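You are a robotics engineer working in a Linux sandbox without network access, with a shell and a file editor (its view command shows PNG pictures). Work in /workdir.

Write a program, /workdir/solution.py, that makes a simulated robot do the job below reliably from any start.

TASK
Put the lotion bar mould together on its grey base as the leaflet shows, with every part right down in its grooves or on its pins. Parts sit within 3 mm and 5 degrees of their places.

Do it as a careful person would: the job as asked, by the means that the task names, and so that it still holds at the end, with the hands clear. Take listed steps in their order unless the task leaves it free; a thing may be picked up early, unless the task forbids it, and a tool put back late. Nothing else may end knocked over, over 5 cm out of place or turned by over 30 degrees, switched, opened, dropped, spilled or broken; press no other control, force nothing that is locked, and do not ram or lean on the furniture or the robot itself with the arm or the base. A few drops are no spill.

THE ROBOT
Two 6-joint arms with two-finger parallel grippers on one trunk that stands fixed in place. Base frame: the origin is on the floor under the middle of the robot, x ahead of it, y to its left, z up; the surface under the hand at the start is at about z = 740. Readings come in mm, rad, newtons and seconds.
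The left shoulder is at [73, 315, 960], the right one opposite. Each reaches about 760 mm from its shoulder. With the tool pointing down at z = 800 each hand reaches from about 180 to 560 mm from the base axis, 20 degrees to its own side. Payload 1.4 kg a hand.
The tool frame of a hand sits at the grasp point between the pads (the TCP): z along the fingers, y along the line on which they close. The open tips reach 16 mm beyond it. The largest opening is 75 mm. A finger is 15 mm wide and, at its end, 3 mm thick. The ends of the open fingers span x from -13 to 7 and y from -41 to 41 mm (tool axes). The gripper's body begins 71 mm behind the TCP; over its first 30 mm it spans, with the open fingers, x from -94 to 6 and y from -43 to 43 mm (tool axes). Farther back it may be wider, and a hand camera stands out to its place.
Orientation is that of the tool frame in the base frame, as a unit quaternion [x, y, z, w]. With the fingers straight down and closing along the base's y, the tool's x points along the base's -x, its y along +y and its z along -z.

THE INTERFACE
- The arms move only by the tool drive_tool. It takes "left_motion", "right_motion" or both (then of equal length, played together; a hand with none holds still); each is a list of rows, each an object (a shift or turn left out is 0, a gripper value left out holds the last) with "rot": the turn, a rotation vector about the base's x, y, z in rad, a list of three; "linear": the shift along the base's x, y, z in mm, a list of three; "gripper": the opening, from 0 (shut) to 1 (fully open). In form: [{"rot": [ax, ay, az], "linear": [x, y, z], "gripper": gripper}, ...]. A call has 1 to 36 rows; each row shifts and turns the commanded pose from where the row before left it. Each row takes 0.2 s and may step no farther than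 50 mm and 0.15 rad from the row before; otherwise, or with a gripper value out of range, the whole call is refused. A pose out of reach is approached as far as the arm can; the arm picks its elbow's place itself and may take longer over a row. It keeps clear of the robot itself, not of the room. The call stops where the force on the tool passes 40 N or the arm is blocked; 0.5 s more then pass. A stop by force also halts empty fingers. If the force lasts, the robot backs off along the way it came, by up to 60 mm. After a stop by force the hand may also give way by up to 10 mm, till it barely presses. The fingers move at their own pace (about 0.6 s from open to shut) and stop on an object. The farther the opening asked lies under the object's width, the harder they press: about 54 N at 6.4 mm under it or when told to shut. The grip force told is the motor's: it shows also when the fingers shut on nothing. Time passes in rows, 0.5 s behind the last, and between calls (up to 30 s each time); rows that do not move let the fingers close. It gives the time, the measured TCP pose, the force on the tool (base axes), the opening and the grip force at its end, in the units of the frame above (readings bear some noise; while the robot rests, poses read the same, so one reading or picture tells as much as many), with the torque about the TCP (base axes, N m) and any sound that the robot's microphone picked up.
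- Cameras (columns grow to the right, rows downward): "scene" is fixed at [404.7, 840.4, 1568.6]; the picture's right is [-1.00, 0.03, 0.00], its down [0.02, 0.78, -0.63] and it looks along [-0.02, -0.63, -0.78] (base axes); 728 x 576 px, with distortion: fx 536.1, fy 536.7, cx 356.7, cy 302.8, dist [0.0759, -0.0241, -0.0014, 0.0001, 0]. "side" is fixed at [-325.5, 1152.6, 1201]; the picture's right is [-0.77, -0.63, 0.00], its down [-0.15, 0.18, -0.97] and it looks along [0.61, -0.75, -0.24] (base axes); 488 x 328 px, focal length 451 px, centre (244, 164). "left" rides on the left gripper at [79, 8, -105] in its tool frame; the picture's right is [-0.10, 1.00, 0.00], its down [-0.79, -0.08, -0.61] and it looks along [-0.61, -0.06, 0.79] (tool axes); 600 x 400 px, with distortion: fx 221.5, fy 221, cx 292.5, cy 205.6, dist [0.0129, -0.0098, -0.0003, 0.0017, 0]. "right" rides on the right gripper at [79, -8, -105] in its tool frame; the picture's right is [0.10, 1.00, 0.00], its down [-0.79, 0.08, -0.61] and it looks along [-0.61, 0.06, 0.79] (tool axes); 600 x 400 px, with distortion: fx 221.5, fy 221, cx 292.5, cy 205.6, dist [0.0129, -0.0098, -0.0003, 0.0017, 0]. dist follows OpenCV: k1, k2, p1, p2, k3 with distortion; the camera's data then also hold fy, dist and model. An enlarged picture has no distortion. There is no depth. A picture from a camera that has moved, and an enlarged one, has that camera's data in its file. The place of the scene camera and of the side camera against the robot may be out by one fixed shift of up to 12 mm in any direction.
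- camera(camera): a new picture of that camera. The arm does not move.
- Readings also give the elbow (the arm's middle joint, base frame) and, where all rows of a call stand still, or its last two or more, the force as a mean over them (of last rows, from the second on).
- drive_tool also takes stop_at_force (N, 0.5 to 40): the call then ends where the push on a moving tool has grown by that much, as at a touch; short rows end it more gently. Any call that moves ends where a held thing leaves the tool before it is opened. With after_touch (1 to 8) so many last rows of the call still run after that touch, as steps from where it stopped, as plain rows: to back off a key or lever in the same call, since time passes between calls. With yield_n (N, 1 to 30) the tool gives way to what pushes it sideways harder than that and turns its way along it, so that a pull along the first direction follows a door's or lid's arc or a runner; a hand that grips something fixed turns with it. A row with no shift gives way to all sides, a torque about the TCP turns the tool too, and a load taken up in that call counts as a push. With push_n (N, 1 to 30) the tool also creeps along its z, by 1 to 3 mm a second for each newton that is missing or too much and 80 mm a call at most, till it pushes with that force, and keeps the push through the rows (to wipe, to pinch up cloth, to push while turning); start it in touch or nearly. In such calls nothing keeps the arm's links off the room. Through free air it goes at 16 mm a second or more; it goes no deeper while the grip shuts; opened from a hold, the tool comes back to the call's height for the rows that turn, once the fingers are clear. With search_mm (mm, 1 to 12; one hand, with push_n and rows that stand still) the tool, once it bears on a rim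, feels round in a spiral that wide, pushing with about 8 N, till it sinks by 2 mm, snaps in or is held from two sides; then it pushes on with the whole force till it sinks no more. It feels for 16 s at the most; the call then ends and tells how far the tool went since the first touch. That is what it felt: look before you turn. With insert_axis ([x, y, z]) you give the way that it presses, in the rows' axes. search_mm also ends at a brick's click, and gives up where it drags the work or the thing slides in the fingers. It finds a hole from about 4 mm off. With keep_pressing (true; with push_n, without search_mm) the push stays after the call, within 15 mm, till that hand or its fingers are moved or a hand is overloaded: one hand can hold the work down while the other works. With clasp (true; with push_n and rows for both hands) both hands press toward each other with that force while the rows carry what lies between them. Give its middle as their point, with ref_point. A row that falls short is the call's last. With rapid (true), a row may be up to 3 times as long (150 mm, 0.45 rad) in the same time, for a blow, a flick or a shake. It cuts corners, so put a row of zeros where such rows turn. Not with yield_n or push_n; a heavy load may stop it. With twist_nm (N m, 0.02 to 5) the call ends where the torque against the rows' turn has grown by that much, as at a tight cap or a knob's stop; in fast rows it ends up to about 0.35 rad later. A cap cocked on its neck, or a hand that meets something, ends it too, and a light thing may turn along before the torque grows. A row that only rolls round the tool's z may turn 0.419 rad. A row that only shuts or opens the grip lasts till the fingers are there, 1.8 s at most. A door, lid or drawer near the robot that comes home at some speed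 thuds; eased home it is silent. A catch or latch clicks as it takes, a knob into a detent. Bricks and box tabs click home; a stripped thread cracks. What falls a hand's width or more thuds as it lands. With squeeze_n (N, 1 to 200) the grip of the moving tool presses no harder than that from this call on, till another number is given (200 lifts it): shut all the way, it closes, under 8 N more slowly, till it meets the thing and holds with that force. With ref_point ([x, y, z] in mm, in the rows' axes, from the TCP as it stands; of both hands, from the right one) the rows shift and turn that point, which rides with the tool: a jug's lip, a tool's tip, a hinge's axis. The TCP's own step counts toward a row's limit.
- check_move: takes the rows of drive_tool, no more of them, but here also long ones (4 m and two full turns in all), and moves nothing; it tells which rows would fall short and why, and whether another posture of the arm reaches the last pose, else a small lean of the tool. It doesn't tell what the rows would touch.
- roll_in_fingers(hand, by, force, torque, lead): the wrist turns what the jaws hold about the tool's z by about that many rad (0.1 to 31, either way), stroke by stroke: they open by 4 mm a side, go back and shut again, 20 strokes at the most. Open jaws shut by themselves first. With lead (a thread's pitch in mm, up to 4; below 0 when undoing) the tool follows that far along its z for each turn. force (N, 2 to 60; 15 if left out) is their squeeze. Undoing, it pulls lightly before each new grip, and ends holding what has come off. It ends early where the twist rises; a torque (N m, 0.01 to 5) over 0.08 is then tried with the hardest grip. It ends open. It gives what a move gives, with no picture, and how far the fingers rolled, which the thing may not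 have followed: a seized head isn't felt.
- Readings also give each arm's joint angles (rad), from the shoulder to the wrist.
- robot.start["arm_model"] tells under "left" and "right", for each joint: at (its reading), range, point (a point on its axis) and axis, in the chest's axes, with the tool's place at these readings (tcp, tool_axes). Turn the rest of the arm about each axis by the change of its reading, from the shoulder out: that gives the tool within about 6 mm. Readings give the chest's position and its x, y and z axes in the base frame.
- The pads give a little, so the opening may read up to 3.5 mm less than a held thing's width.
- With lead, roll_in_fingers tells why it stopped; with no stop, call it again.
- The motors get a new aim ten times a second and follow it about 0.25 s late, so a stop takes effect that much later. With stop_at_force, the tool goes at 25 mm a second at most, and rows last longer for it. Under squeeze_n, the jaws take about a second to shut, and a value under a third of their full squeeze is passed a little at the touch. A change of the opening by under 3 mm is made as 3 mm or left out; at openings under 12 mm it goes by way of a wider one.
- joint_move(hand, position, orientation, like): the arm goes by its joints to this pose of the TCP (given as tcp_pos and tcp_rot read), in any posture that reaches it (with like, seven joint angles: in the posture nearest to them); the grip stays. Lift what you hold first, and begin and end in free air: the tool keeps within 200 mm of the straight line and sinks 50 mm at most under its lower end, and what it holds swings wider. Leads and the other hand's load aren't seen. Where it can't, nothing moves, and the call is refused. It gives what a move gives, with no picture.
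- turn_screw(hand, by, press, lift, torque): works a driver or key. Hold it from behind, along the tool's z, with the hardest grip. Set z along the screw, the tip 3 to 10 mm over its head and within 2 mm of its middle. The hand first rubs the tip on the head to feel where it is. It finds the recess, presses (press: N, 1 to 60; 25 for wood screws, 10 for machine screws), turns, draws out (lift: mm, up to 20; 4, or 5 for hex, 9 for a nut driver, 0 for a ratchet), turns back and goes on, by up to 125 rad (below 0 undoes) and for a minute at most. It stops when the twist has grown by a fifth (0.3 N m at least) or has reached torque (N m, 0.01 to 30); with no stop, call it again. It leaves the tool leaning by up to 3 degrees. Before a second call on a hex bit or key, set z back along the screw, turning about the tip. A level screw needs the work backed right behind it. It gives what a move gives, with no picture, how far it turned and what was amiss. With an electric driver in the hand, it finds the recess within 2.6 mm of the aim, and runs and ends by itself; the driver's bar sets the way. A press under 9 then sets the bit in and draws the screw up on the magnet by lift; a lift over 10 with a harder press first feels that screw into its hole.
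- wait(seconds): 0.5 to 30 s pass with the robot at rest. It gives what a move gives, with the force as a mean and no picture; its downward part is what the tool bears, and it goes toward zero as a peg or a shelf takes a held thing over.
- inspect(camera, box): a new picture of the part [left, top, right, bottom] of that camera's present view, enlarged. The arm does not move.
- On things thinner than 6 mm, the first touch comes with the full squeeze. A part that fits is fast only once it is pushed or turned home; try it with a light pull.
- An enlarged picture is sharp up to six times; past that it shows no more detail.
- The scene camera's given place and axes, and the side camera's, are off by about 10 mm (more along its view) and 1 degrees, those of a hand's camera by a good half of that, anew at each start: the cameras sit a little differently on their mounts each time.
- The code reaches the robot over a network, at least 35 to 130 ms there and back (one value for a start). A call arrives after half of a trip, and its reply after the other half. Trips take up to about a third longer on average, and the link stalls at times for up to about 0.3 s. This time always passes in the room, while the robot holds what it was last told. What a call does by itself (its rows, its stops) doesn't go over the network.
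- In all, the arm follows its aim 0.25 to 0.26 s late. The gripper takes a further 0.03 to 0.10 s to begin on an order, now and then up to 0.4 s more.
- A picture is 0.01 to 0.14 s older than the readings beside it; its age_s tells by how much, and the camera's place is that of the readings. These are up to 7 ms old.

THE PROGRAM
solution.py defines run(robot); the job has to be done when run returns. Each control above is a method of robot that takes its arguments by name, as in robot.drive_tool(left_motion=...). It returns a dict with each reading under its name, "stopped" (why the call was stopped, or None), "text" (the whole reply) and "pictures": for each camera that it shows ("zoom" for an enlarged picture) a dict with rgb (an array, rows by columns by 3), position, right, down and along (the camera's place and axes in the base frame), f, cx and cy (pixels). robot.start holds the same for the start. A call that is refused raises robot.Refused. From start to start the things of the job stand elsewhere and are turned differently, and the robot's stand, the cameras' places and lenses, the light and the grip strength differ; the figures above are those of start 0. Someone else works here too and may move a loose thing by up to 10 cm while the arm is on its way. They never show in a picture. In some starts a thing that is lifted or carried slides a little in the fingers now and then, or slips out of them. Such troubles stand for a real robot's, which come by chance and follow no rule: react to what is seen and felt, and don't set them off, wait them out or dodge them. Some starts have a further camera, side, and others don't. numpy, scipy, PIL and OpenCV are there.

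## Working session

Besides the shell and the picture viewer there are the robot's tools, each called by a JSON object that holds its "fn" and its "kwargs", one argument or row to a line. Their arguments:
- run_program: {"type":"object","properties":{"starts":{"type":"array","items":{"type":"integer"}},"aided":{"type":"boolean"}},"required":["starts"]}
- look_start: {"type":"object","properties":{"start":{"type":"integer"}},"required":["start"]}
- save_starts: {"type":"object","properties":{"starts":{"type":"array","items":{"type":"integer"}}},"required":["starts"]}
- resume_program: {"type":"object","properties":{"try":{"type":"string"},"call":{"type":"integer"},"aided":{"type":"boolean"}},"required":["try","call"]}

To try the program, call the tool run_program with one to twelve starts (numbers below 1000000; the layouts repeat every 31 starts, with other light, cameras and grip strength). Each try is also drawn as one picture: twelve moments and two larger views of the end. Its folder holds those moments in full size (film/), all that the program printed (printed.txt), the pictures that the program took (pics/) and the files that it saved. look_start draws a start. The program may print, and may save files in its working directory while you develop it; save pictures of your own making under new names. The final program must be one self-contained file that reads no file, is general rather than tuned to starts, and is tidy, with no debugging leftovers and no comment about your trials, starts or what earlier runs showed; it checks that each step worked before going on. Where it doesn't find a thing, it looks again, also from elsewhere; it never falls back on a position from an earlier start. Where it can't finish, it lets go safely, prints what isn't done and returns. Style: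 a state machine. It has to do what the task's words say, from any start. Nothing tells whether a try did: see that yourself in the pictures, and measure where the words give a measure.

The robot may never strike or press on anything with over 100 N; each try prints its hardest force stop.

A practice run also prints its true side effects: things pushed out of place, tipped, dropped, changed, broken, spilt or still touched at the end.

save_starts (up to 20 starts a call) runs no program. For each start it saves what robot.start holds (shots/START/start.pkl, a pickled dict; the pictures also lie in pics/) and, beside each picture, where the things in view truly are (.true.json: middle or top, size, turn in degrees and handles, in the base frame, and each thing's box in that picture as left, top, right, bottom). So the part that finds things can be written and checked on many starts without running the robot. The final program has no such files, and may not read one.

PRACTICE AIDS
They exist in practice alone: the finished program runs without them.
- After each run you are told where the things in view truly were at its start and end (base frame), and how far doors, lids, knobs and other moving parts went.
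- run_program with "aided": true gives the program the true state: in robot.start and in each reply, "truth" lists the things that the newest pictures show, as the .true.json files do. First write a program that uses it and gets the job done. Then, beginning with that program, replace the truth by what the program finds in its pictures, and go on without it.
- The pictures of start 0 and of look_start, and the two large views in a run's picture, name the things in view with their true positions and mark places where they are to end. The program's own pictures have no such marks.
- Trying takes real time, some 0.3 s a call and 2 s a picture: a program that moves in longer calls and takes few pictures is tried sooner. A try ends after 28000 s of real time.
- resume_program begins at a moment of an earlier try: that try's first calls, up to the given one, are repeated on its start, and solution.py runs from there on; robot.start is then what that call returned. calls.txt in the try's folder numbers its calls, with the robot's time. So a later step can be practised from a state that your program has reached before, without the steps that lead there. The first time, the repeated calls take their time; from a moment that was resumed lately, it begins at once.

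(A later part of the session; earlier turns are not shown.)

```bash
cd /workdir; cat src/i_machine.py
```

```text
# ------------------------------------------------------------------ the job

class Assembly:
    """The state machine. Each state is a method that returns the name of the next one."""

    SETBACKS_PER_PART = 14
    WAY_OUT = {"give_up": "let_go", "let_go": "finish", "finish": "report"}

    def __init__(self, robot):
        belief = Belief()
        self.robot = robot
        self.arms = [Arm(belief, robot, name) for name in ("left", "right")]
        self.overseer = Camera(belief, robot, "scene")
        self.scene = Scene(belief, self.arms)
        self.mover = Mover(self.scene)
        self.finder, self.errand, self.move = None, None, None
        self.setbacks, self.most_seated, self.pushes = 0, 0, 0
        self.kit_found = self.hands_know_kit = False
        self.state, self.failed_state = "calibrate", None

    def step(self):
        try:
            self.state = getattr(self, self.state)()
        except (Trouble, self.robot.Refused, np.linalg.LinAlgError) as trouble:
            print(f"Trouble in state {self.state}: {trouble}")
            self.setbacks, self.failed_state = self.setbacks + 1, self.state
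            if self.state in self.WAY_OUT:
                self.state = self.WAY_OUT[self.state]
            else:
                self.state = "give_up" if self.state == "recover" and self.exhausted() else "recover"

    def exhausted(self):
        return self.setbacks > self.SETBACKS_PER_PART

    # -------------------------------------------------------------- how the job stands

    def seated(self, shape=None):
        return [part for part in self.scene.parts if shape in (None, part.shape) and part.seat is not None]

    def lost(self):
        return [part for part in self.scene.parts if part.lost]

    def holder(self):
        return next((arm for arm in self.arms if arm.held), None)

    def open_seats(self):
        """The shape and the free seats of the first step that is not complete."""
        for shape, seats in STEPS:
            free = [seat for seat in seats
                    if not any(np.allclose(seat[:3, 3], part.seat[:3, 3], atol=1) for part in self.seated(shape))]
            if free:
                return shape, free
        return None, []

    def take_stock(self):
        """Count those parts as seated, and only those, that are seen right down in a seat."""
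        base = self.scene.base
        for part in self.scene.parts:
            if part.lost or part.parent in self.arms:
                part.seat = None
            elif part.seat is None:
                for seat, relabel in itertools.product(dict(STEPS)[part.shape], part.shape.symmetries):
                    place, corners = inverse(base.pose() @ seat) @ part.pose() @ relabel, part.shape.corners
                    if (abs(apply(place, corners) - corners) < (5, 5, 2.2)).all():
                        part.rebase(base, relabel)
                        part.seat = seat
        if len(self.seated()) > self.most_seated:
            self.most_seated, self.setbacks = len(self.seated()), 0
        if self.errand and self.errand.part.seat is not None:
            self.errand = None

    def workplace(self):
        """Where on the board both hands reach all of the base."""
        return shift(-np.clip(self.scene.board.pose()[0, 3] - 390, 0, 125))

    # -------------------------------------------------------------- finding things

    def calibrate(self):
        for arm in self.arms:
            self.scene.calibrate(arm)
        return "find_kit"

    def find_kit(self):
        """Look for the base with the fixed camera, and failing that with the hands' cameras."""
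        scene = self.scene
        self.mover.park()
        for camera in [self.overseer] + [arm.camera for arm in self.arms if not arm.held]:
            if camera.parent:
                self.mover.travel({camera.parent: self.mover.viewpoint(camera.parent, (0, 0))})
            scene.photograph(camera)
            for moved in [scene.base, scene.board] if self.kit_found else [scene.board]:
                before = scene.belief.save()
                moved.loosen((100, 100, 0), (0, 0, 20))
                if scene.locate_base(140 if self.kit_found else 280, 32):
                    self.kit_found = True
                    return "survey"
                scene.belief.restore(before)
        raise Trouble("the kit is not in sight")

    def survey(self):
        """Check on all parts with the fixed camera. Its pictures also serve in the search for missing ones."""
        scene = self.scene
        self.mover.park()
        self.finder = Finder(scene)
        for spot in SURVEY_SPOTS:
            scene.look(self.overseer, scene.area(spot, 170, 130))
            self.finder.keep_view()
            for part in scene.bodies()[2:]:
                if part.parent not in self.arms and part.shown > 30 and abs(scene.on_board(part.pose())[1, 3] - spot[1]) < 130:
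                    part.lost = part.match < (0.75 if part.shape is WALL and part.seat is None else 0.25)
        scene.in_doubt = False
        for part in self.lost() if not self.hands_know_kit else []:
            upright = [attitude for attitude in attitudes_of(part.shape) if stands(part.shape, attitude)]
            guess = self.finder.best_guess(part, part.local[:2, 3], 330, upright)
            if guess.match > 0.55:
                self.finder.adopt(part, guess)
        return "choose" if self.hands_know_kit else "meet"

    def meet(self):
        """Show the base to both hand cameras, which tells the errors of the arms."""
        scene = self.scene
        self.mover.travel({arm: self.mover.viewpoint(arm, (0, 80 * arm.side)) for arm in self.arms})
        for arm in self.arms:
            scene.photograph(arm.camera)
            if not scene.locate_base(80, 8):
                raise Trouble(f"the {arm.name} hand's camera does not see the base")
        self.hands_know_kit = True
        return "choose"

    def search(self):
        """Look for a lost part from nearby, starting where it was last known. A find must hold from two sides."""
        part = self.lost()[0]
        last = self.scene.on_board(part.pose())
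        spots = sorted(grid((-90, 90), range(-480, 521, 200)), key=lambda spot: np.linalg.norm(spot - last[:2, 3]))
        for spot in [last[:2, 3]] + spots:
            aim = spot
            for count, aside in enumerate((-40, 40, 0)):
                if self.mover.peer(aim, aside):
                    self.finder.keep_view()
                guess = self.finder.best_guess(part, spot, 170, attitudes_of(part.shape))
                unmoved = min(gap_between(guess.place @ relabel, last, part.shape.corners) for relabel in part.shape.symmetries) < 7
                if count and guess.parallax > 25 and guess.match > (0.45 if unmoved else 0.6):
                    self.finder.adopt(part, guess)
                    return "choose"
                if guess.match > 0.5:
                    aim = apply(guess.place, part.shape.middle)[:2]
                elif count:
                    break
        self.setbacks += 4
        raise Trouble(f"a {part.shape.name} is missing")

    # -------------------------------------------------------------- part after part

    def choose(self):
        """Decide what comes next. Of a step's seats the hardest is served first, while there is a choice of parts."""
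        self.take_stock()
        shape, seats = self.open_seats()
        if self.exhausted():
            return "give_up"
        if self.holder():
            return "route"
        if self.scene.in_doubt:
            return "survey"
        if self.lost():
            return "search"
        if shape is None:
            return "push_back" if self.scene.base.local[0, 3] < -20 and self.pushes < 3 else "finish"
        if not self.seated() and self.scene.base.local[0, 3] > self.workplace()[0, 3] + 20:
            return "draw"
        parts, prefer = [part for part in self.scene.parts if part.shape is shape and part.seat is None], max
        if self.errand and self.errand.part in parts:
            parts, prefer = [self.errand.part], min
            if stands(shape, parts[0].pose()):
                seats = [self.errand.seat]
        for thorough in (False, True):
            picks = [Planner(self.scene, seat, thorough).pick(parts) for seat in seats]
            picks = [pick for pick in picks if pick.cost < np.inf]
            if picks:
                self.errand = prefer(picks, key=lambda pick: pick.cost)
                return "pick"
        raise Trouble(f"no hand can bring a {shape.name} to its place")

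    def draw(self):
        before = self.scene.base.local[0, 3]
        draw_base(self.mover, self.workplace())
        if self.scene.base.local[0, 3] > before - 10:
            raise Trouble("the base does not come along")
        return "choose"

    def pick(self):
        self.setbacks += 1
        take(self.mover, self.errand)
        return "route"

    def route(self):
        """Decide where the held part goes, from how it has come to lie in the fingers."""
        arm = self.holder()
        hold = arm, arm.held, inverse(arm.held.local), arm.grasp.width
        self.move = Move(np.inf)
        for thorough in (False, True):
            planner = Planner(self.scene, self.errand.seat, thorough)
            if self.move.cost == np.inf and not arm.held.refuted():
                self.move = planner.onward(*hold)
        if self.move.cost == np.inf:
            self.move = planner.anywhere(*hold)
        if self.move.cost == np.inf:
            raise Trouble(f"there is no place for the {arm.held.shape.name}")
        return self.move.state

    def fit(self):
        arm = self.holder()
        shape = arm.held.shape
        arm.held.rebase(arm, self.move.relabel)
        fitter = Fitter(self.mover, arm, self.move.goal)
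        if shape is POST:
            fitter.fit_post()
        else:
            fitter.fit_between(self.seated(POST if shape in (WALL, BAR) else WALL))
        return "release"

    def set_down(self):
        set_down(self.mover, self.holder(), self.move.goal)
        return "release"

    def hand_over(self):
        hand_over(self.mover, self.holder(), self.move.goal, self.move.grasp)
        return "route"

    def release(self):
        """Let go. A fitted part that does not seem right down is looked at again, from other sides."""
        part = self.holder().held
        leave(self.mover, self.holder())
        self.take_stock()
        if self.move.state == "fit" and part.seat is None:
            part.lost = self.scene.in_doubt = True
        return "choose"

    def push_back(self):
        self.pushes += 1
        return_base(self.mover)
        return "survey"

    # -------------------------------------------------------------- troubles, and the end

    def recover(self):
        """Feel whether a part is still held, free both hands, and look the whole kit over again."""
        scene = self.scene
        for arm in self.arms:
            if arm.held:
                arm.grip(0)
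                if not arm.feels(arm.grasp.width):
                    arm.held.rebase(scene.board)
                    arm.held.lost, arm.held = True, None
            elif arm.opening == 0 and arm.width > 1.5:
                arm.grip(min(arm.width + 10, FULL_OPENING))
            if tip_of(arm.pose())[2] < self.mover.floor() - 30:
                arm.glide(drawn_back(arm.pose(), 25), free=False)
        scene.jostle()
        if self.exhausted():
            return "give_up"
        return "find_kit" if self.failed_state in ("calibrate", "find_kit", "survey", "meet") else "survey"

    def give_up(self):
        """Bring whatever is still held to a rest."""
        arm = self.holder()
        if arm:
            move = Planner(self.scene, None, True).anywhere(arm, arm.held, inverse(arm.held.local), arm.grasp.width)
            if move.cost < np.inf:
                set_down(self.mover, arm, move.goal)
        return "let_go"

    def let_go(self):
        arm = self.holder()
        if arm:
            arm.held = None
            arm.grip(arm.grasp.width + 10)
            arm.glide(drawn_back(arm.pose(), arm.grasp.depth + 12))
        return "finish"

    def finish(self):
        self.mover.park()
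        return "report"

    def report(self):
        for shape, seats in STEPS:
            if len(self.seated(shape)) < len(seats):
                print(f"Not done: {len(seats) - len(self.seated(shape))} of {len(seats)} {shape.name}s are not in place.")
        if len(self.seated()) == len(self.scene.parts):
            print("The mould is put together.")
        return None


def run(robot):
    assembly = Assembly(robot)
    while assembly.state:
        assembly.step()
```

```bash
cd /workdir; cat src/a_geometry.py src/b_kin.py
```

```text
"""Puts the lotion bar mould together: posts, walls, teal dividers, pink dividers, lock bars.

The hand cameras do all the sensing. Edge models of the kit are fitted to their pictures,
and one Kalman filter holds the poses of all parts along with the errors of both arms.
A state machine (class Assembly, at the end) plans, picks, fits and checks part after part.
Lengths are in mm; angles are in rad, or in degrees where a name or a docstring says so.
"""
import contextlib
import copy
import functools
import itertools
from collections import namedtuple

import cv2
import numpy as np
from scipy.spatial import cKDTree
from scipy.spatial.transform import Rotation

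DEG = np.pi / 180


class Trouble(Exception):
    """A step did not work; the state machine decides what to do about it."""


# ------------------------------------------------------------------ rigid motions (4 x 4)

def pose(position=(0, 0, 0), turn=(0, 0, 0)):
    result = np.eye(4)
    result[:3, :3] = cv2.Rodrigues(np.array(turn, float))[0]
    result[:3, 3] = position
    return result


def shift(x=0.0, y=0.0, z=0.0):
    return pose((x, y, z))


def turned(x=0.0, y=0.0, z=0.0):
    """A turn by a rotation vector given in degrees."""
    return pose(turn=(x * DEG, y * DEG, z * DEG))


def inverse(motion):
    result = np.eye(4)
    result[:3, :3] = motion[:3, :3].T
    result[:3, 3] = -motion[:3, 3] @ motion[:3, :3]
    return result


def apply(motion, points):
    return np.asarray(points, float) @ motion[:3, :3].T + motion[:3, 3]


def turn_of(motion):
    return cv2.Rodrigues(np.ascontiguousarray(motion[:3, :3]))[0].ravel()


def angle_of(motion):
    return np.linalg.norm(turn_of(motion))


def heading_of(motion):
    """The direction of the x axis seen from above, in degrees."""
    return np.arctan2(motion[1, 0], motion[0, 0]) / DEG


def blend(first, second, share):
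    step = inverse(first) @ second
    return first @ pose(step[:3, 3] * share, turn_of(step) * share)


def gap_between(first, second, points):
    """How far apart two poses put some points, at the most."""
    return np.linalg.norm(apply(first, points) - apply(second, points), axis=-1).max()


def skew(v):
    return np.array([[0, -v[2], v[1]], [v[2], 0, -v[0]], [-v[1], v[0], 0]])


def adjoint(motion):
    """Carries a twist (shift, turn) from a frame's own axes into those of its surroundings."""
    result = np.zeros((6, 6))
    result[:3, :3] = result[3:, 3:] = motion[:3, :3]
    result[:3, 3:] = skew(motion[:3, 3]) @ motion[:3, :3]
    return result


def angle_about(axis, first, second):
    return np.arctan2(axis @ skew(first) @ second, first @ second - (first @ axis) * (second @ axis))


def spread(mm, degrees):
    """Standard deviations of a twist; each argument is one number or three."""
    return np.r_[np.broadcast_to(mm, 3), np.broadcast_to(degrees, 3) * DEG]


# ------------------------------------------------------------------ the kit
# A part's frame lies in the middle of its underside, with x along it and z up.

TABLE_HEIGHT, BOARD_HEIGHT = 740.0, 9.0
BASE_HALF, BASE_TOP = 102.0, 20.0
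SOCKET_AT, SOCKET_HALF, SOCKET_FLOOR = 87.0, 8.6, 8.0
POST_HALF, POST_TOP, PIN_TOP, PIN_RADIUS = 7.9, 54.0, 67.0, 3.1
WALL_HALF, WALL_HEIGHT, GROOVE_AT = 7.9, 42.0, 27.0
RIM = BASE_TOP + WALL_HEIGHT
BEVEL = 0.22  # rounded edges show this far inside the faces


def box(x, y, z):
    """Lower and upper corner from three ranges; a single number r stands for (-r, r)."""
    return np.array([sorted(r) if np.ndim(r) else (-r, r) for r in (x, y, z)], float).T


def prism_edges(outline, low, high):
    edges = []
    for a, b in zip(outline, np.roll(outline, -1, 0)):
        edges += [[(*a, high), (*b, high)], [(*a, low), (*a, high)], [(*a, low), (*b, low)]]
    return edges


def box_edges(corners):
    (x0, y0, z0), (x1, y1, z1) = corners
    return prism_edges([(x0, y0), (x1, y0), (x1, y1), (x0, y1)], z0, z1)


def ring_edges(x, radius, z):
    points = [(x + radius * np.cos(a), radius * np.sin(a), z) for a in np.linspace(0, 2 * np.pi, 13)]
    return [[a, b] for a, b in zip(points, points[1:])]


def mirrored(quarter):
    """A whole outline from its part in the first quadrant."""
    quarter = np.array(quarter, float)
    return np.r_[quarter, (quarter * (-1, 1))[::-1], -quarter, (quarter * (1, -1))[::-1]]


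class Shape:
    """Edges to look for in pictures, and boxes that fill the solid."""

    def __init__(self, name, edges, boxes, headings=(0, 180), two_sided=False):
        self.name = name
        self.edges = np.array(edges, float).reshape(-1, 2, 3)
        self.boxes = np.array(boxes, float).reshape(-1, 2, 3)
        points = np.r_[self.edges, self.boxes].reshape(-1, 3)
        self.low, self.high = points.min(0), points.max(0)
        self.middle = (self.low + self.high) / 2
        self.axis = np.eye(3)[(self.high - self.low).argmax()]
        self.upside_down = shift(z=2 * self.middle[2]) @ turned(180)
        self.symmetries = [turned(z=heading) for heading in headings]
        self.symmetries += [turn @ self.upside_down for turn in self.symmetries] * two_sided
        self.corners = np.array(list(itertools.product(*zip(self.low, self.high))))
        reach = np.maximum((self.high - self.low) / 2 - 7, 0)
        self.core = self.middle + list(itertools.product(*(np.linspace(-r, r, int(r / 4) + 1) for r in reach)))

    def edges_from(self, eye):
        """The edges, along with the outline of a post's round pin as it shows to an eye."""
        if self is not POST:
            return self.edges
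        aside = PIN_RADIUS * np.array([-eye[1], eye[0]]) / (np.linalg.norm(eye[:2]) + 1e-9)
        return np.r_[self.edges, [[(*side, POST_TOP + 0.5), (*side, PIN_TOP - 1.4)] for side in (aside, -aside)]]


SIGNS = list(itertools.product((-1, 1), repeat=2))
QUARTER_TURNS = (0, 90, 180, 270)


def base_shape():
    inner, outer = SOCKET_AT - SOCKET_HALF, SOCKET_AT + SOCKET_HALF
    height = (BEVEL, BASE_TOP - BEVEL)
    edges = box_edges(box(BASE_HALF, BASE_HALF, height))
    for sx, sy in SIGNS:
        edges += box_edges(box((sx * inner, sx * outer), (sy * inner, sy * outer), (SOCKET_FLOOR, height[1])))
    boxes = [box(BASE_HALF, BASE_HALF, (0, SOCKET_FLOOR)), box(inner, BASE_HALF, height),
             box(BASE_HALF, inner, height)]
    for s in (-1, 1):
        lip = (s * outer, s * BASE_HALF)
        boxes += [box(lip, BASE_HALF, height), box(BASE_HALF, lip, height)]
    return Shape("base", edges, boxes, QUARTER_TURNS)


def post_shape():
    half, core, height = POST_HALF, 3.07, (BEVEL, POST_TOP - BEVEL)
    corner = [(core, core, 0), (half, core, 0), (half, half, 0), (core, half, 0), (core, core, 0)]
    outline = [point[:2] for quarter in QUARTER_TURNS for point in apply(turned(z=quarter), corner)]
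    edges = prism_edges(outline, *height) + ring_edges(0, 1.75, PIN_TOP) + ring_edges(0, PIN_RADIUS, PIN_TOP - 1.4)
    boxes = [box(core, core, height), box(2.2, 2.2, (BEVEL, PIN_TOP - 1.4))]
    boxes += [box((sx * core, sx * half), (sy * core, sy * half), height) for sx, sy in SIGNS]
    return Shape("corner post", edges, boxes, QUARTER_TURNS)


def wall_shape():
    tip, end, tongue, web, height = 82.25, 78.35, 2.27, 4.37, (BEVEL, WALL_HEIGHT - BEVEL)
    near, far = GROOVE_AT - 2.65, GROOVE_AT + 2.65
    outline = mirrored([(tip, tongue), (end, tongue), (end, WALL_HALF), (far, WALL_HALF), (far, web),
                        (near, web), (near, WALL_HALF)])
    boxes = [box(tip, tongue, height), box(end, web, height), box(near, WALL_HALF, height),
             box((far, end), WALL_HALF, height), box((-far, -end), WALL_HALF, height)]
    return Shape("wall", prism_edges(outline, *height), boxes, two_sided=True)


def divider_shape(name, slots_up):
    end, half, near, far = 81.85, 1.95, GROOVE_AT - 2.7, GROOVE_AT + 2.7
    back, slot, lip = (BEVEL, 20.45, WALL_HEIGHT - BEVEL) if slots_up else (WALL_HEIGHT - BEVEL, 21.55, BEVEL)
    side = [(end, back), (end, lip), (far, lip), (far, slot), (near, slot), (near, lip)]
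    outline = side + [(-x, z) for x, z in side[::-1]]
    edges = np.array(prism_edges(outline, -half, half))[:, :, [0, 2, 1]]
    boxes = [box(end, half, (back, slot))]
    boxes += [box(x, half, (back, lip)) for x in (near, (far, end), (-far, -end))]
    return Shape(name, edges, boxes)


def bar_shape():
    solid = box(97.9, 8.87, (BEVEL, 10 - BEVEL))
    holes = [edge for x in (-SOCKET_AT, SOCKET_AT) for z in solid[:, 2] for edge in ring_edges(x, 4.6, z)]
    return Shape("lock bar", box_edges(solid) + holes, [solid], two_sided=True)


BASE, POST, WALL, BAR = base_shape(), post_shape(), wall_shape(), bar_shape()
TEAL, PINK = divider_shape("teal divider", True), divider_shape("pink divider", False)

# Where the board's holders take the parts; the board's frame lies under the base's middle.
STOWED = ([(POST, shift(x, y)) for y in (344, 392) for x in (-28, 28)]
          + [(WALL, shift(y=147 + 49 * i)) for i in range(4)]
          + [(shape, shift(y=-147 - 48 * i)) for i, shape in enumerate((TEAL, PINK, TEAL, PINK))]
          + [(BAR, shift(0, y, 8.4)) for y in (-341, -391)])


def board_shape():
    solids = [box((-159.7, 129.3), 419.3, (-BOARD_HEIGHT, 0)), box(45.7, (326.3, 409.6), (0, 8.75))]
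    for shape, place in STOWED:
        y = place[1, 3]
        if shape in (TEAL, PINK):
            solids += [box((sx * 50.8, sx * 68.8), (y + sy * 2.5, y + sy * 9.8), (0, 11.75)) for sx, sy in SIGNS]
        elif shape is BAR:
            solids += [box((s * 55.3, s * 64.5), (y - 12.7, y + 12.7), (0, 8.4)) for s in (-1, 1)]
    return Shape("board", [edge for solid in solids for edge in box_edges(solid)], solids, (0,))


BOARD = board_shape()

# The leaflet's steps: the shape of the part, and its seats in the base's frame.
ACROSS = turned(z=90)
STEPS = [
    (POST, [shift(sx * SOCKET_AT, sy * SOCKET_AT, SOCKET_FLOOR) for sx, sy in SIGNS]),
    (WALL, [turned(z=side) @ shift(0, SOCKET_AT, BASE_TOP) for side in QUARTER_TURNS]),
    (TEAL, [shift(s * GROOVE_AT, 0, BASE_TOP) @ ACROSS for s in (1, -1)]),
    (PINK, [shift(0, s * GROOVE_AT, BASE_TOP) for s in (1, -1)]),
    (BAR, [shift(s * SOCKET_AT, 0, RIM) @ ACROSS for s in (1, -1)]),
]


# ------------------------------------------------------------------ arm kinematics

class Kinematics:
    """One arm: a yaw joint, three parallel pitch joints, and a wrist of two crossing axes."""

    JOINTS = [0, 1, 3, 4, 5, 6]

    def __init__(self, model, chest):
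        self.home = np.array(model["at"])[self.JOINTS]
        self.limits = np.array(model["range"])[self.JOINTS]
        self.points = apply(chest, model["point"])[self.JOINTS]
        axes = (np.array(model["axis"]) @ chest[:3, :3].T)[self.JOINTS]
        self.axes = axes / np.linalg.norm(axes, axis=1)[:, None]
        self.tool = chest @ pose(model["tcp"], turn_of(np.array(model["tool_axes"]).T))
        self.wrist = self.points[4] + self.axes[4] * ((self.points[5] - self.points[4]) @ self.axes[4])
        self.upper, self.fore = self.points[2] - self.points[1], self.points[3] - self.points[2]
        self.straight = self.home[2] - angle_about(self.axes[2], self.upper, self.fore)

    def _joint(self, index, change):
        motion = pose(turn=self.axes[index] * change)
        motion[:3, 3] = self.points[index] - motion[:3, :3] @ self.points[index]
        return motion

    def forward(self, joints):
        """The tool's pose, and its twist for a unit turn of each joint."""
        motion, screws = np.eye(4), np.zeros((6, 6))
        for index, change in enumerate(joints - self.home):
            axis = motion[:3, :3] @ self.axes[index]
            screws[:, index] = np.r_[skew(apply(motion, self.points[index])) @ axis, axis]
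            motion = motion @ self._joint(index, change)
        return motion @ self.tool, screws

    def skeleton(self, joints):
        """The middles of the joints, from the foot to the wrist."""
        motions = itertools.accumulate(map(self._joint, range(5), joints - self.home), np.matmul, initial=np.eye(4))
        return np.array([apply(motion, point) for motion, point in zip(motions, self.points)])

    def solve(self, tool):
        """Joint angles for a pose of the tool, elbow up; None if the arm is too short."""
        motion = tool @ inverse(self.tool)
        foot, pitch_axis = self.points[0], self.axes[1]
        yaw = angle_about(self.axes[0], self.wrist - foot, apply(motion, self.wrist) - foot)
        motion = self._joint(0, -yaw) @ motion
        pointing = motion[:3, :3] @ self.axes[5]
        pitch = angle_about(pitch_axis, self.axes[5], pointing)
        pitched = pose(turn=pitch_axis * pitch)[:3, :3]
        rest = pitched.T @ motion[:3, :3]
        swing = angle_about(self.axes[4], self.axes[5], rest @ self.axes[5])
        roll = angle_about(self.axes[5], rest.T @ self.axes[4], self.axes[4])
        span = apply(motion, self.wrist) + pitched @ (self.points[3] - self.wrist) - self.points[1]
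        upper, fore = np.linalg.norm(self.upper), np.linalg.norm(self.fore)
        cosine = (span @ span - upper ** 2 - fore ** 2) / (2 * upper * fore)
        if abs(cosine) >= 1:
            return None
        elbow = self.straight + np.arccos(cosine) - self.home[2]
        bent = self.upper + pose(turn=pitch_axis * elbow)[:3, :3] @ self.fore
        shoulder = angle_about(pitch_axis, bent, span)
        return self.home + (yaw, shoulder, elbow, pitch - shoulder - elbow, swing, roll)

    def margin(self, joints):
        """Degrees left to the nearest joint limit, a straight elbow counting as one."""
        if joints is None:
            return -np.inf
        to_limits = np.minimum(joints - self.limits[:, 0], self.limits[:, 1] - joints)
        return min(to_limits.min(), (joints[2] - self.straight - 15 * DEG) / 2) / DEG
```

```bash
cd /workdir; cat src/c_vision.py src/d_filter.py
```

```text
# ------------------------------------------------------------------ the gripper, in the tool's axes

FULL_OPENING, FINGERTIP, FINGER_FRONT, PAD_HALF = 75.0, 16.0, 6.1, 7.5
# Sections through a finger: z, x of its slanted back, inner and outer face beyond half the opening.
FINGER = np.array([(15.5, -2.6, -0.4, 2.9), (8, -12.2, 0, 4.2), (0, -20.6, 0.4, 5.5), (-10.7, -29.6, 0.9, 7.3),
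                   (-32, -47.6, 2, 16.1), (-50, -63, 2.9, 23.5), (-60, -94, 3, 25)])
PAD = shift(z=8)


def finger_sections(width, side):
    return np.array([[(x, side * (width / 2 + y), z) for x in (back, FINGER_FRONT) for y in (inner, outer)]
                     for z, back, inner, outer in FINGER])


def finger_outline(width):
    """The edges at which a hand's own camera sees its open fingers against the background."""
    edges = []
    for side in (-1, 1):
        sections = finger_sections(width, side)[:5]
        edges += [(a[k], b[k]) for a, b in zip(sections, sections[1:]) for k in (0, 3)]
        edges.append([(FINGER_FRONT, side * (width / 2 + y), FINGERTIP) for y in (0, 2.4)])
    return Shape("fingers", edges, [])


def gripper_pieces(width):
    """Convex pieces, as corner points, that together cover the gripper."""
    half = max(52.0, width / 2 + 27)
    pieces = [np.array(list(itertools.product((-94, 8), (-half, half), (-54, -100))), float)]
    for side in (-1, 1):
        sections = finger_sections(width, side)
        pieces += [np.r_[a, b] for a, b in zip(sections, sections[1:])]
    return pieces


# ------------------------------------------------------------------ pictures

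def to_pixels(points, focal, centre):
    return points[:, :2] / np.maximum(points[:, 2:], 1.0) * focal + centre


class View:
    """An undistorted picture. Points are given in the camera's axes; to_camera leads there from
    the frame of reference, which is the camera's own unless several views are used together."""

    def __init__(self, picture):
        self.image = cv2.GaussianBlur(np.asarray(picture["rgb"], np.float32), (0, 0), 0.8)
        self.focal = picture["f"]
        self.centre = np.array([picture["cx"], picture["cy"]]) - 0.5
        self.size = np.array(self.image.shape[1::-1])
        self.to_camera = np.eye(4)
        self.covered = np.zeros(self.image.shape[:2], np.uint8)

    def project(self, points):
        return to_pixels(points, self.focal, self.centre)

    def cover(self, pieces):
        for piece in pieces:
            corners = np.clip(np.round(self.project(piece)), -3e4, 3e4).astype(np.int32)
            cv2.fillConvexPoly(self.covered, cv2.convexHull(corners), 1)
        reach = 2 * int(1.5 + self.focal / 150) + 1
        self.covered = cv2.dilate(self.covered, np.ones((reach, reach), np.uint8))

    def shows(self, points):
        pixels = self.project(points)
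        inside = (points[:, 2] > 15) & (pixels > 4).all(1) & (pixels < self.size - 5).all(1)
        columns, rows = pixels[inside].round().astype(int).T
        inside[inside] = self.covered[rows, columns] == 0
        return inside

    def colours(self, pixels):
        pixels = pixels.astype(np.float32)
        return cv2.remap(self.image, pixels[..., 0], pixels[..., 1], cv2.INTER_LINEAR,
                         borderMode=cv2.BORDER_REPLICATE)

    def contrast_across(self, pixels, normals, radius):
        """The colour gradient along each normal, at whole pixels from -radius to radius."""
        line = pixels[:, None] + np.arange(-radius - 1, radius + 2)[None, :, None] * normals[:, None]
        aside = 1.5 * normals[:, None, ::-1] * (1, -1)
        colours = sum(self.colours(line + k * aside) for k in (-1, 0, 1))
        return np.linalg.norm(colours[:, 2:] - colours[:, :-2], axis=2) / 6


def nearest_peaks(contrast):
    """Offset from the middle and height of the peak in each row that is both near and clear."""
    radius = contrast.shape[1] // 2
    offsets = np.arange(1 - radius, radius)
    left, middle, right = contrast[:, :-2], contrast[:, 1:-1], contrast[:, 2:]
    merit = ((middle > left) & (middle >= right)) * np.minimum(middle, 10) * np.exp(-1.5 * (offsets / radius) ** 2)
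    best = np.arange(len(contrast)), merit.argmax(1)
    a, b, c = left[best], middle[best], right[best]
    fraction = np.clip(0.5 * (a - c) / np.minimum(a - 2 * b + c, -1e-6), -0.5, 0.5)
    return offsets[best[1]] + fraction, np.where(merit[best] > 0, b, 0)


def crosses(origin, ends, boxes):
    """Whether the line from the origin to each end runs through one of the boxes."""
    rays = ends - origin
    scale = 1 / np.where(abs(rays) < 1e-9, 1e-9, rays)[:, None]
    first, second = (boxes[:, 0] + 0.06 - origin) * scale, (boxes[:, 1] - 0.06 - origin) * scale
    enter, leave = np.minimum(first, second).max(2), np.maximum(first, second).min(2)
    return ((leave > np.maximum(enter, 0)) & (enter < 1)).any(1)


class Samples:
    """Points on those edges of the first few shapes that a view should show; all shapes may hide them."""

    SPACING = 6.0

    def __init__(self, view, shapes, places, count):
        self.view = view
        seen = view.to_camera @ np.array(places)
        outlines = [shape.edges_from(inverse(place)[:3, 3]) for shape, place in zip(shapes[:count], seen)]
        owner = np.repeat(np.arange(count), list(map(len, outlines)))
        edges, ends = np.concatenate(outlines), np.concatenate(list(map(apply, seen, outlines)))
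        length = np.linalg.norm(view.project(ends[:, 0]) - view.project(ends[:, 1]), axis=1)
        counts = np.where(length > 2.5, np.clip(np.ceil(length / self.SPACING), 1, 150), 0).astype(int)
        edge = np.repeat(np.arange(len(edges)), counts)
        share = ((np.arange(len(edge)) - (np.cumsum(counts) - counts)[edge] + 0.5) / counts[edge])[:, None]
        points = ends[edge, 0] * (1 - share) + ends[edge, 1] * share
        keep = np.flatnonzero(view.shows(points))
        for shape, place in zip(shapes, seen):
            to_shape = inverse(place)
            eye, local = to_shape[:3, 3], apply(to_shape, points[keep])
            behind = crosses(eye, local, np.array([[shape.low, shape.high]]))
            behind[behind] = crosses(eye, local[behind], shape.boxes)
            keep = keep[~behind]
        edge, share = edge[keep], share[keep]
        self.owner = owner[edge]
        self.points = edges[edge, 0] * (1 - share) + edges[edge, 1] * share
        self.tangents = edges[edge, 1] - edges[edge, 0]
        self.place(places)
        self.weights = np.where(self._crowded(), 0.1, 1.0)

    def place(self, places):
        """Project the points anew; rows say how far each moves for a twist in the frame of reference."""
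        places = (self.view.to_camera @ np.array(places))[self.owner]
        points = np.einsum("nij,nj->ni", places[:, :3, :3], self.points) + places[:, :3, 3]
        tangents = np.einsum("nij,nj->ni", places[:, :3, :3], self.tangents)
        self.pixels = self.view.project(points)
        along = self.view.project(points + 1e-4 * tangents) - self.pixels
        self.normals = along[:, ::-1] * (-1, 1) / (np.linalg.norm(along, axis=1)[:, None] + 1e-15)
        depth = np.maximum(points[:, 2:], 1.0)
        pull = np.c_[self.normals, -(self.normals * points[:, :2] / depth).sum(1)] * self.view.focal / depth
        self.rows = np.c_[pull, np.cross(points, pull)] @ adjoint(self.view.to_camera)

    def _crowded(self):
        """Points whose edge runs so close beside another that the picture merges the two."""
        a, b = cKDTree(self.pixels).query_pairs(5.0, output_type="ndarray").T
        apart = abs(((self.pixels[a] - self.pixels[b]) * self.normals[a]).sum(1))
        close = (abs((self.normals[a] * self.normals[b]).sum(1)) > 0.9) & (apart > 0.5) & (apart < 3.5)
        return np.isin(np.arange(len(self.pixels)), np.r_[a[close], b[close]])

    def contrast(self, radius, chosen=slice(None)):
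        pixels = self.pixels[chosen]
        if not len(pixels):
            return np.zeros((0, 2 * radius + 1), np.float32)
        return self.view.contrast_across(pixels, self.normals[chosen], radius)


def crosswise(normals):
    """Which edges run across the way that most of them run in the picture."""
    main = np.linalg.eigh(normals.T @ normals)[1][:, 1]
    return abs(normals @ main) < 0.6


def best_offset(contrast, rows, weights, rng):
    """The draw z from a unit normal prior for which the shifts rows @ z land best on contrast."""
    radius = contrast.shape[1] // 2
    edginess = contrast / (contrast + 5)
    edginess = (edginess - edginess.mean(1, keepdims=True)) * weights[:, None] * min(1.0, 150 / weights.sum())
    starts = np.arange(len(rows)) * contrast.shape[1]
    mean, root = np.zeros(6), np.eye(6)
    for blur in (radius / 10, radius / 14, radius / 20, radius / 40, 0, 0):
        table = cv2.GaussianBlur(edginess, (0, 1), max(0.7, blur)).ravel()
        draws = mean + rng.standard_normal((300 + 40 * radius, 6)) @ root.T
        draws[0] = mean
        cells = np.clip((draws @ rows.T).astype(np.float32) + radius + 0.5, 0, 2 * radius).astype(np.int32)
        merit = table[cells + starts].sum(1) - 0.25 * (draws ** 2).sum(1)
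        elite = draws[np.argsort(-merit)[:24]]
        mean, root = elite[:3].mean(0), np.linalg.cholesky(np.cov(elite.T) + 1e-6 * np.eye(6))
    return mean


# ------------------------------------------------------------------ what is known, and how well

class Belief:
    """The covariance of the errors of all frames; each frame owns some of its columns."""

    def __init__(self):
        self.frames = []
        self.covariance = np.zeros((0, 0))

    def enrol(self, frame, deviations):
        start = len(self.covariance)
        self.frames.append(frame)
        self.covariance = np.pad(self.covariance, (0, len(deviations)))
        columns = np.arange(start, len(self.covariance))
        self.loosen(columns, deviations)
        return columns

    def loosen(self, columns, deviations):
        self.covariance[columns, columns] += np.square(deviations)

    def reset(self, columns, deviations):
        self.covariance[columns, :] = self.covariance[:, columns] = 0
        self.loosen(columns, deviations)

    def correct(self, step):
        for frame in self.frames:
            frame.correct(step[frame.columns])

    def after(self, information, covariance=None):
        covariance = self.covariance if covariance is None else covariance
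        result = np.linalg.solve(np.eye(len(covariance)) + covariance @ information, covariance)
        return (result + result.T) / 2

    def observe(self, rows, errors, deviations):
        """Take in a measurement of rows @ (all errors)."""
        weighted = rows.T / np.square(deviations)
        self.covariance = self.after(weighted @ rows)
        self.correct(self.covariance @ weighted @ errors)

    def save(self):
        return self.covariance.copy(), [dict(vars(frame)) for frame in self.frames]

    def restore(self, saved):
        self.covariance = saved[0].copy()
        for frame, state in zip(self.frames, saved[1]):
            vars(frame).update(state)


class Frame:
    """An uncertain pose relative to a parent frame."""

    def __init__(self, belief, parent, local, deviations):
        self.belief, self.parent, self.local = belief, parent, local
        self.columns = belief.enrol(self, deviations)

    def pose(self):
        return self.local if self.parent is None else self.parent.pose() @ self.local

    def jacobian(self):
        """The frame's twist in the world for a unit of each error."""
        result = np.zeros((6, len(self.belief.covariance))) if self.parent is None else self.parent.jacobian()
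        result[:, self.columns] += adjoint(self.pose())
        return result

    def correct(self, step):
        self.local = self.local @ pose(step[:3], step[3:])

    def loosen(self, mm, degrees, axes=np.eye(4)):
        """Allow for a move along and about some axes, given in the frame's own."""
        root = adjoint(axes) * spread(mm, degrees)
        self.belief.covariance[np.ix_(self.columns, self.columns)] += root @ root.T

    def deviations(self):
        return np.sqrt(np.maximum(self.belief.covariance[self.columns, self.columns], 0))

    def put(self, parent, local, mm, degrees):
        self.parent, self.local = parent, local
        self.belief.reset(self.columns, spread(mm, degrees))

    def against(self, other):
        """The frame's twist against another one, in its own axes, for a unit of each error."""
        return adjoint(inverse(self.pose())) @ (self.jacobian() - other.jacobian())

    def rattle(self, rest, mm, degrees, memory=0.9):
        """The frame may have moved anywhere within its play around a pose of rest."""
        self.local = blend(rest, self.local, memory)
        self.belief.covariance[self.columns, :] *= memory
        self.belief.covariance[:, self.columns] *= memory
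        self.belief.loosen(self.columns, spread(mm, degrees) * np.sqrt(1 - memory ** 2))

    def rebase(self, parent, relabel=np.eye(4)):
        """Hang the frame on another parent, and turn its axes, without losing what is known."""
        place = self.pose() @ relabel
        change = np.eye(len(self.belief.covariance))
        change[self.columns] = adjoint(inverse(place)) @ (self.jacobian() - parent.jacobian())
        self.belief.covariance = change @ self.belief.covariance @ change.T
        self.parent, self.local = parent, inverse(parent.pose()) @ place


class Body(Frame):
    """A thing with a shape. After a look, shown counts its edge points in view,
    and match is the share of them that the pictures bear out."""

    def __init__(self, belief, shape, parent, local, deviations):
        super().__init__(belief, parent, local, deviations)
        self.shape = shape
        self.shown, self.match = 0, 0.0
        self.lost, self.seat = False, None

    def confirmed(self):
        return self.shown >= 15 and self.match >= Fit.GOOD_MATCH

    def refuted(self):
        return self.shown >= 15 and self.match < Fit.GOOD_MATCH


def agreement(bodies):
    """How many edge points of some bodies were in view, and the share of them that was borne out."""
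    shown = sum(body.shown for body in bodies)
    return shown, sum(body.shown * body.match for body in bodies) / max(shown, 1e-9)


class Fit:
    """Brings the belief about some bodies into line with views that share a frame of reference."""

    GOOD_MATCH = 0.4
    PIXEL_NOISE = 0.6

    def __init__(self, belief, reference, views, bodies, screens=()):
        self.belief, self.reference, self.views, self.bodies = belief, reference, views, bodies
        self.screens = list(screens)
        self.rng = np.random.default_rng(0)
        self.moved = np.zeros(len(belief.covariance))
        self.left_open, self.borne_out = belief.covariance, None
        self._sample()

    def run(self, anchors):
        """Align the anchors as one piece, then each other body, then polish all together."""
        others = [body for body in self.bodies if body not in anchors]
        for group in [anchors] + [[body] for body in others]:
            self._search(group)
        self._sample()
        for radius in (5, 4):
            self._polish(radius, self.bodies)
        self._grade()
        trusted = [body for body in self.bodies if body.match >= 0.8 * self.GOOD_MATCH]
        for radius in (3, 3):
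            information = self._polish(radius, trusted)
        self._grade()
        self.belief.covariance = self.belief.after(information)

    def _places(self):
        to_reference = inverse(self.reference.pose())
        return [to_reference @ body.pose() for body in self.bodies + self.screens]

    def _sample(self):
        shapes, places = [body.shape for body in self.bodies + self.screens], self._places()
        self.samples = [Samples(view, shapes, places, len(self.bodies)) for view in self.views]

    def _relative(self, body):
        """The body's twist against the frame of reference, in that frame's axes, for a unit of each error."""
        return adjoint(inverse(self.reference.pose())) @ (body.jacobian() - self.reference.jacobian())

    def _move(self, step):
        self.belief.correct(step)
        self.moved += step
        places = self._places()
        for samples in self.samples:
            samples.place(places)

    def _search(self, group):
        owners, narrowing = [self.bodies.index(body) for body in group], 1.0
        while True:
            chosen = [np.flatnonzero(np.isin(samples.owner, owners)) for samples in self.samples]
            count = sum(map(len, chosen))
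            if count < 12:
                return
            chosen = [indices[::1 + count // 350] for indices in chosen]
            rows, normals = (np.concatenate([getattr(samples, name)[k] for samples, k in zip(self.samples, chosen)])
                             for name in ("rows", "normals"))
            across = crosswise(normals)
            weights = np.where(across, np.clip(0.5 * len(rows) / (across.sum() + 1), 1, 4), 1)
            relative = self._relative(group[0])
            root = np.linalg.cholesky(relative @ self.left_open @ relative.T + np.diag(spread(0.02, 0.01) ** 2))
            doubt = np.percentile(np.linalg.norm(rows @ root, axis=1), 80) * narrowing
            if doubt > 1:
                radius = int(min(60, 3 * doubt + 3))
                contrast = np.concatenate([s.contrast(radius, k) for s, k in zip(self.samples, chosen)])
                offset = narrowing * best_offset(contrast, narrowing * rows @ root, weights, self.rng)
                self._move(self.left_open @ relative.T @ np.linalg.solve(root.T, offset))
            if doubt < 7:
                break
            narrowing *= 0.4
            self._sample()
        self.left_open = self.belief.after(relative.T @ rows.T @ rows @ relative / 25, self.left_open)

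    def gather(self, name):
        return np.concatenate([getattr(samples, name) for samples in self.samples])

    def _match(self, radius):
        """For all points: the offset of the nearest edge, and how that edge stands out."""
        contrast = np.concatenate([samples.contrast(8) for samples in self.samples])
        offsets, heights = nearest_peaks(contrast[:, 8 - radius:9 + radius])
        return offsets, heights / np.minimum(1.5 + 2.5 * np.median(contrast, 1), 11)

    @staticmethod
    def _model_noise(shape, sight):
        """The covariance of what no number of edge points averages out: a body's pose, and its size."""
        distance = np.linalg.norm(sight) / 100
        noise = np.diag(np.r_[spread(0.06 * distance, 0.05), np.full(3, 0.1)] ** 2) * (16 if shape is BOARD else 1)
        noise[:3, :3] += np.outer(sight, sight) * (0.001 * distance) ** 2
        return noise

    def _polish(self, radius, trusted):
        offsets, clearness = self._match(radius)
        weights = self.gather("weights") * np.clip(clearness / 1.5, 0, 1) ** 2 / (1 + (4 * offsets / radius) ** 2) ** 2
        owner, rows, points = self.gather("owner"), self.gather("rows"), self.gather("points")
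        information, pull = np.zeros_like(self.belief.covariance), np.zeros_like(self.moved)
        for index, (body, place) in enumerate(zip(self.bodies, self._places())):
            own, shape = owner == index, body.shape
            if body in trusted and own.sum() >= 8:
                local = rows[own] @ adjoint(place)
                effects = np.c_[local, local[:, :3] * (points[own] - shape.middle) / (shape.high - shape.middle)]
                weighted = effects.T * weights[own] / self.PIXEL_NOISE ** 2
                noise = self._model_noise(shape, points[own].mean(0) - inverse(place)[:3, 3])
                weighted = np.linalg.solve(np.eye(9) + weighted @ effects @ noise, weighted)[:6]
                relative = body.against(self.reference)
                information += relative.T @ (weighted @ local) @ relative
                pull += relative.T @ (weighted @ offsets[own])
        self._move(self.belief.after(information) @ (pull + information @ self.moved) - self.moved)
        return information

    def _grade(self):
        """Long edges also match a part that has slid along itself, so the others are judged apart."""
        offsets, clearness = self._match(3)
        self.borne_out = borne_out = (abs(offsets) < 1.2) & (clearness > 1)
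        owner, weights = self.gather("owner"), self.gather("weights")
        for index, body in enumerate(self.bodies):
            own = owner == index
            across = np.sqrt(weights[own]) * np.concatenate([crosswise(s.normals[s.owner == index]) for s in self.samples])
            body.shown = weights[own].sum()
            body.match = min(weights[own] @ borne_out[own] / max(body.shown, 1e-9),
                             (across @ borne_out[own] + 2) / (across.sum() + 2) + 0.1)
```

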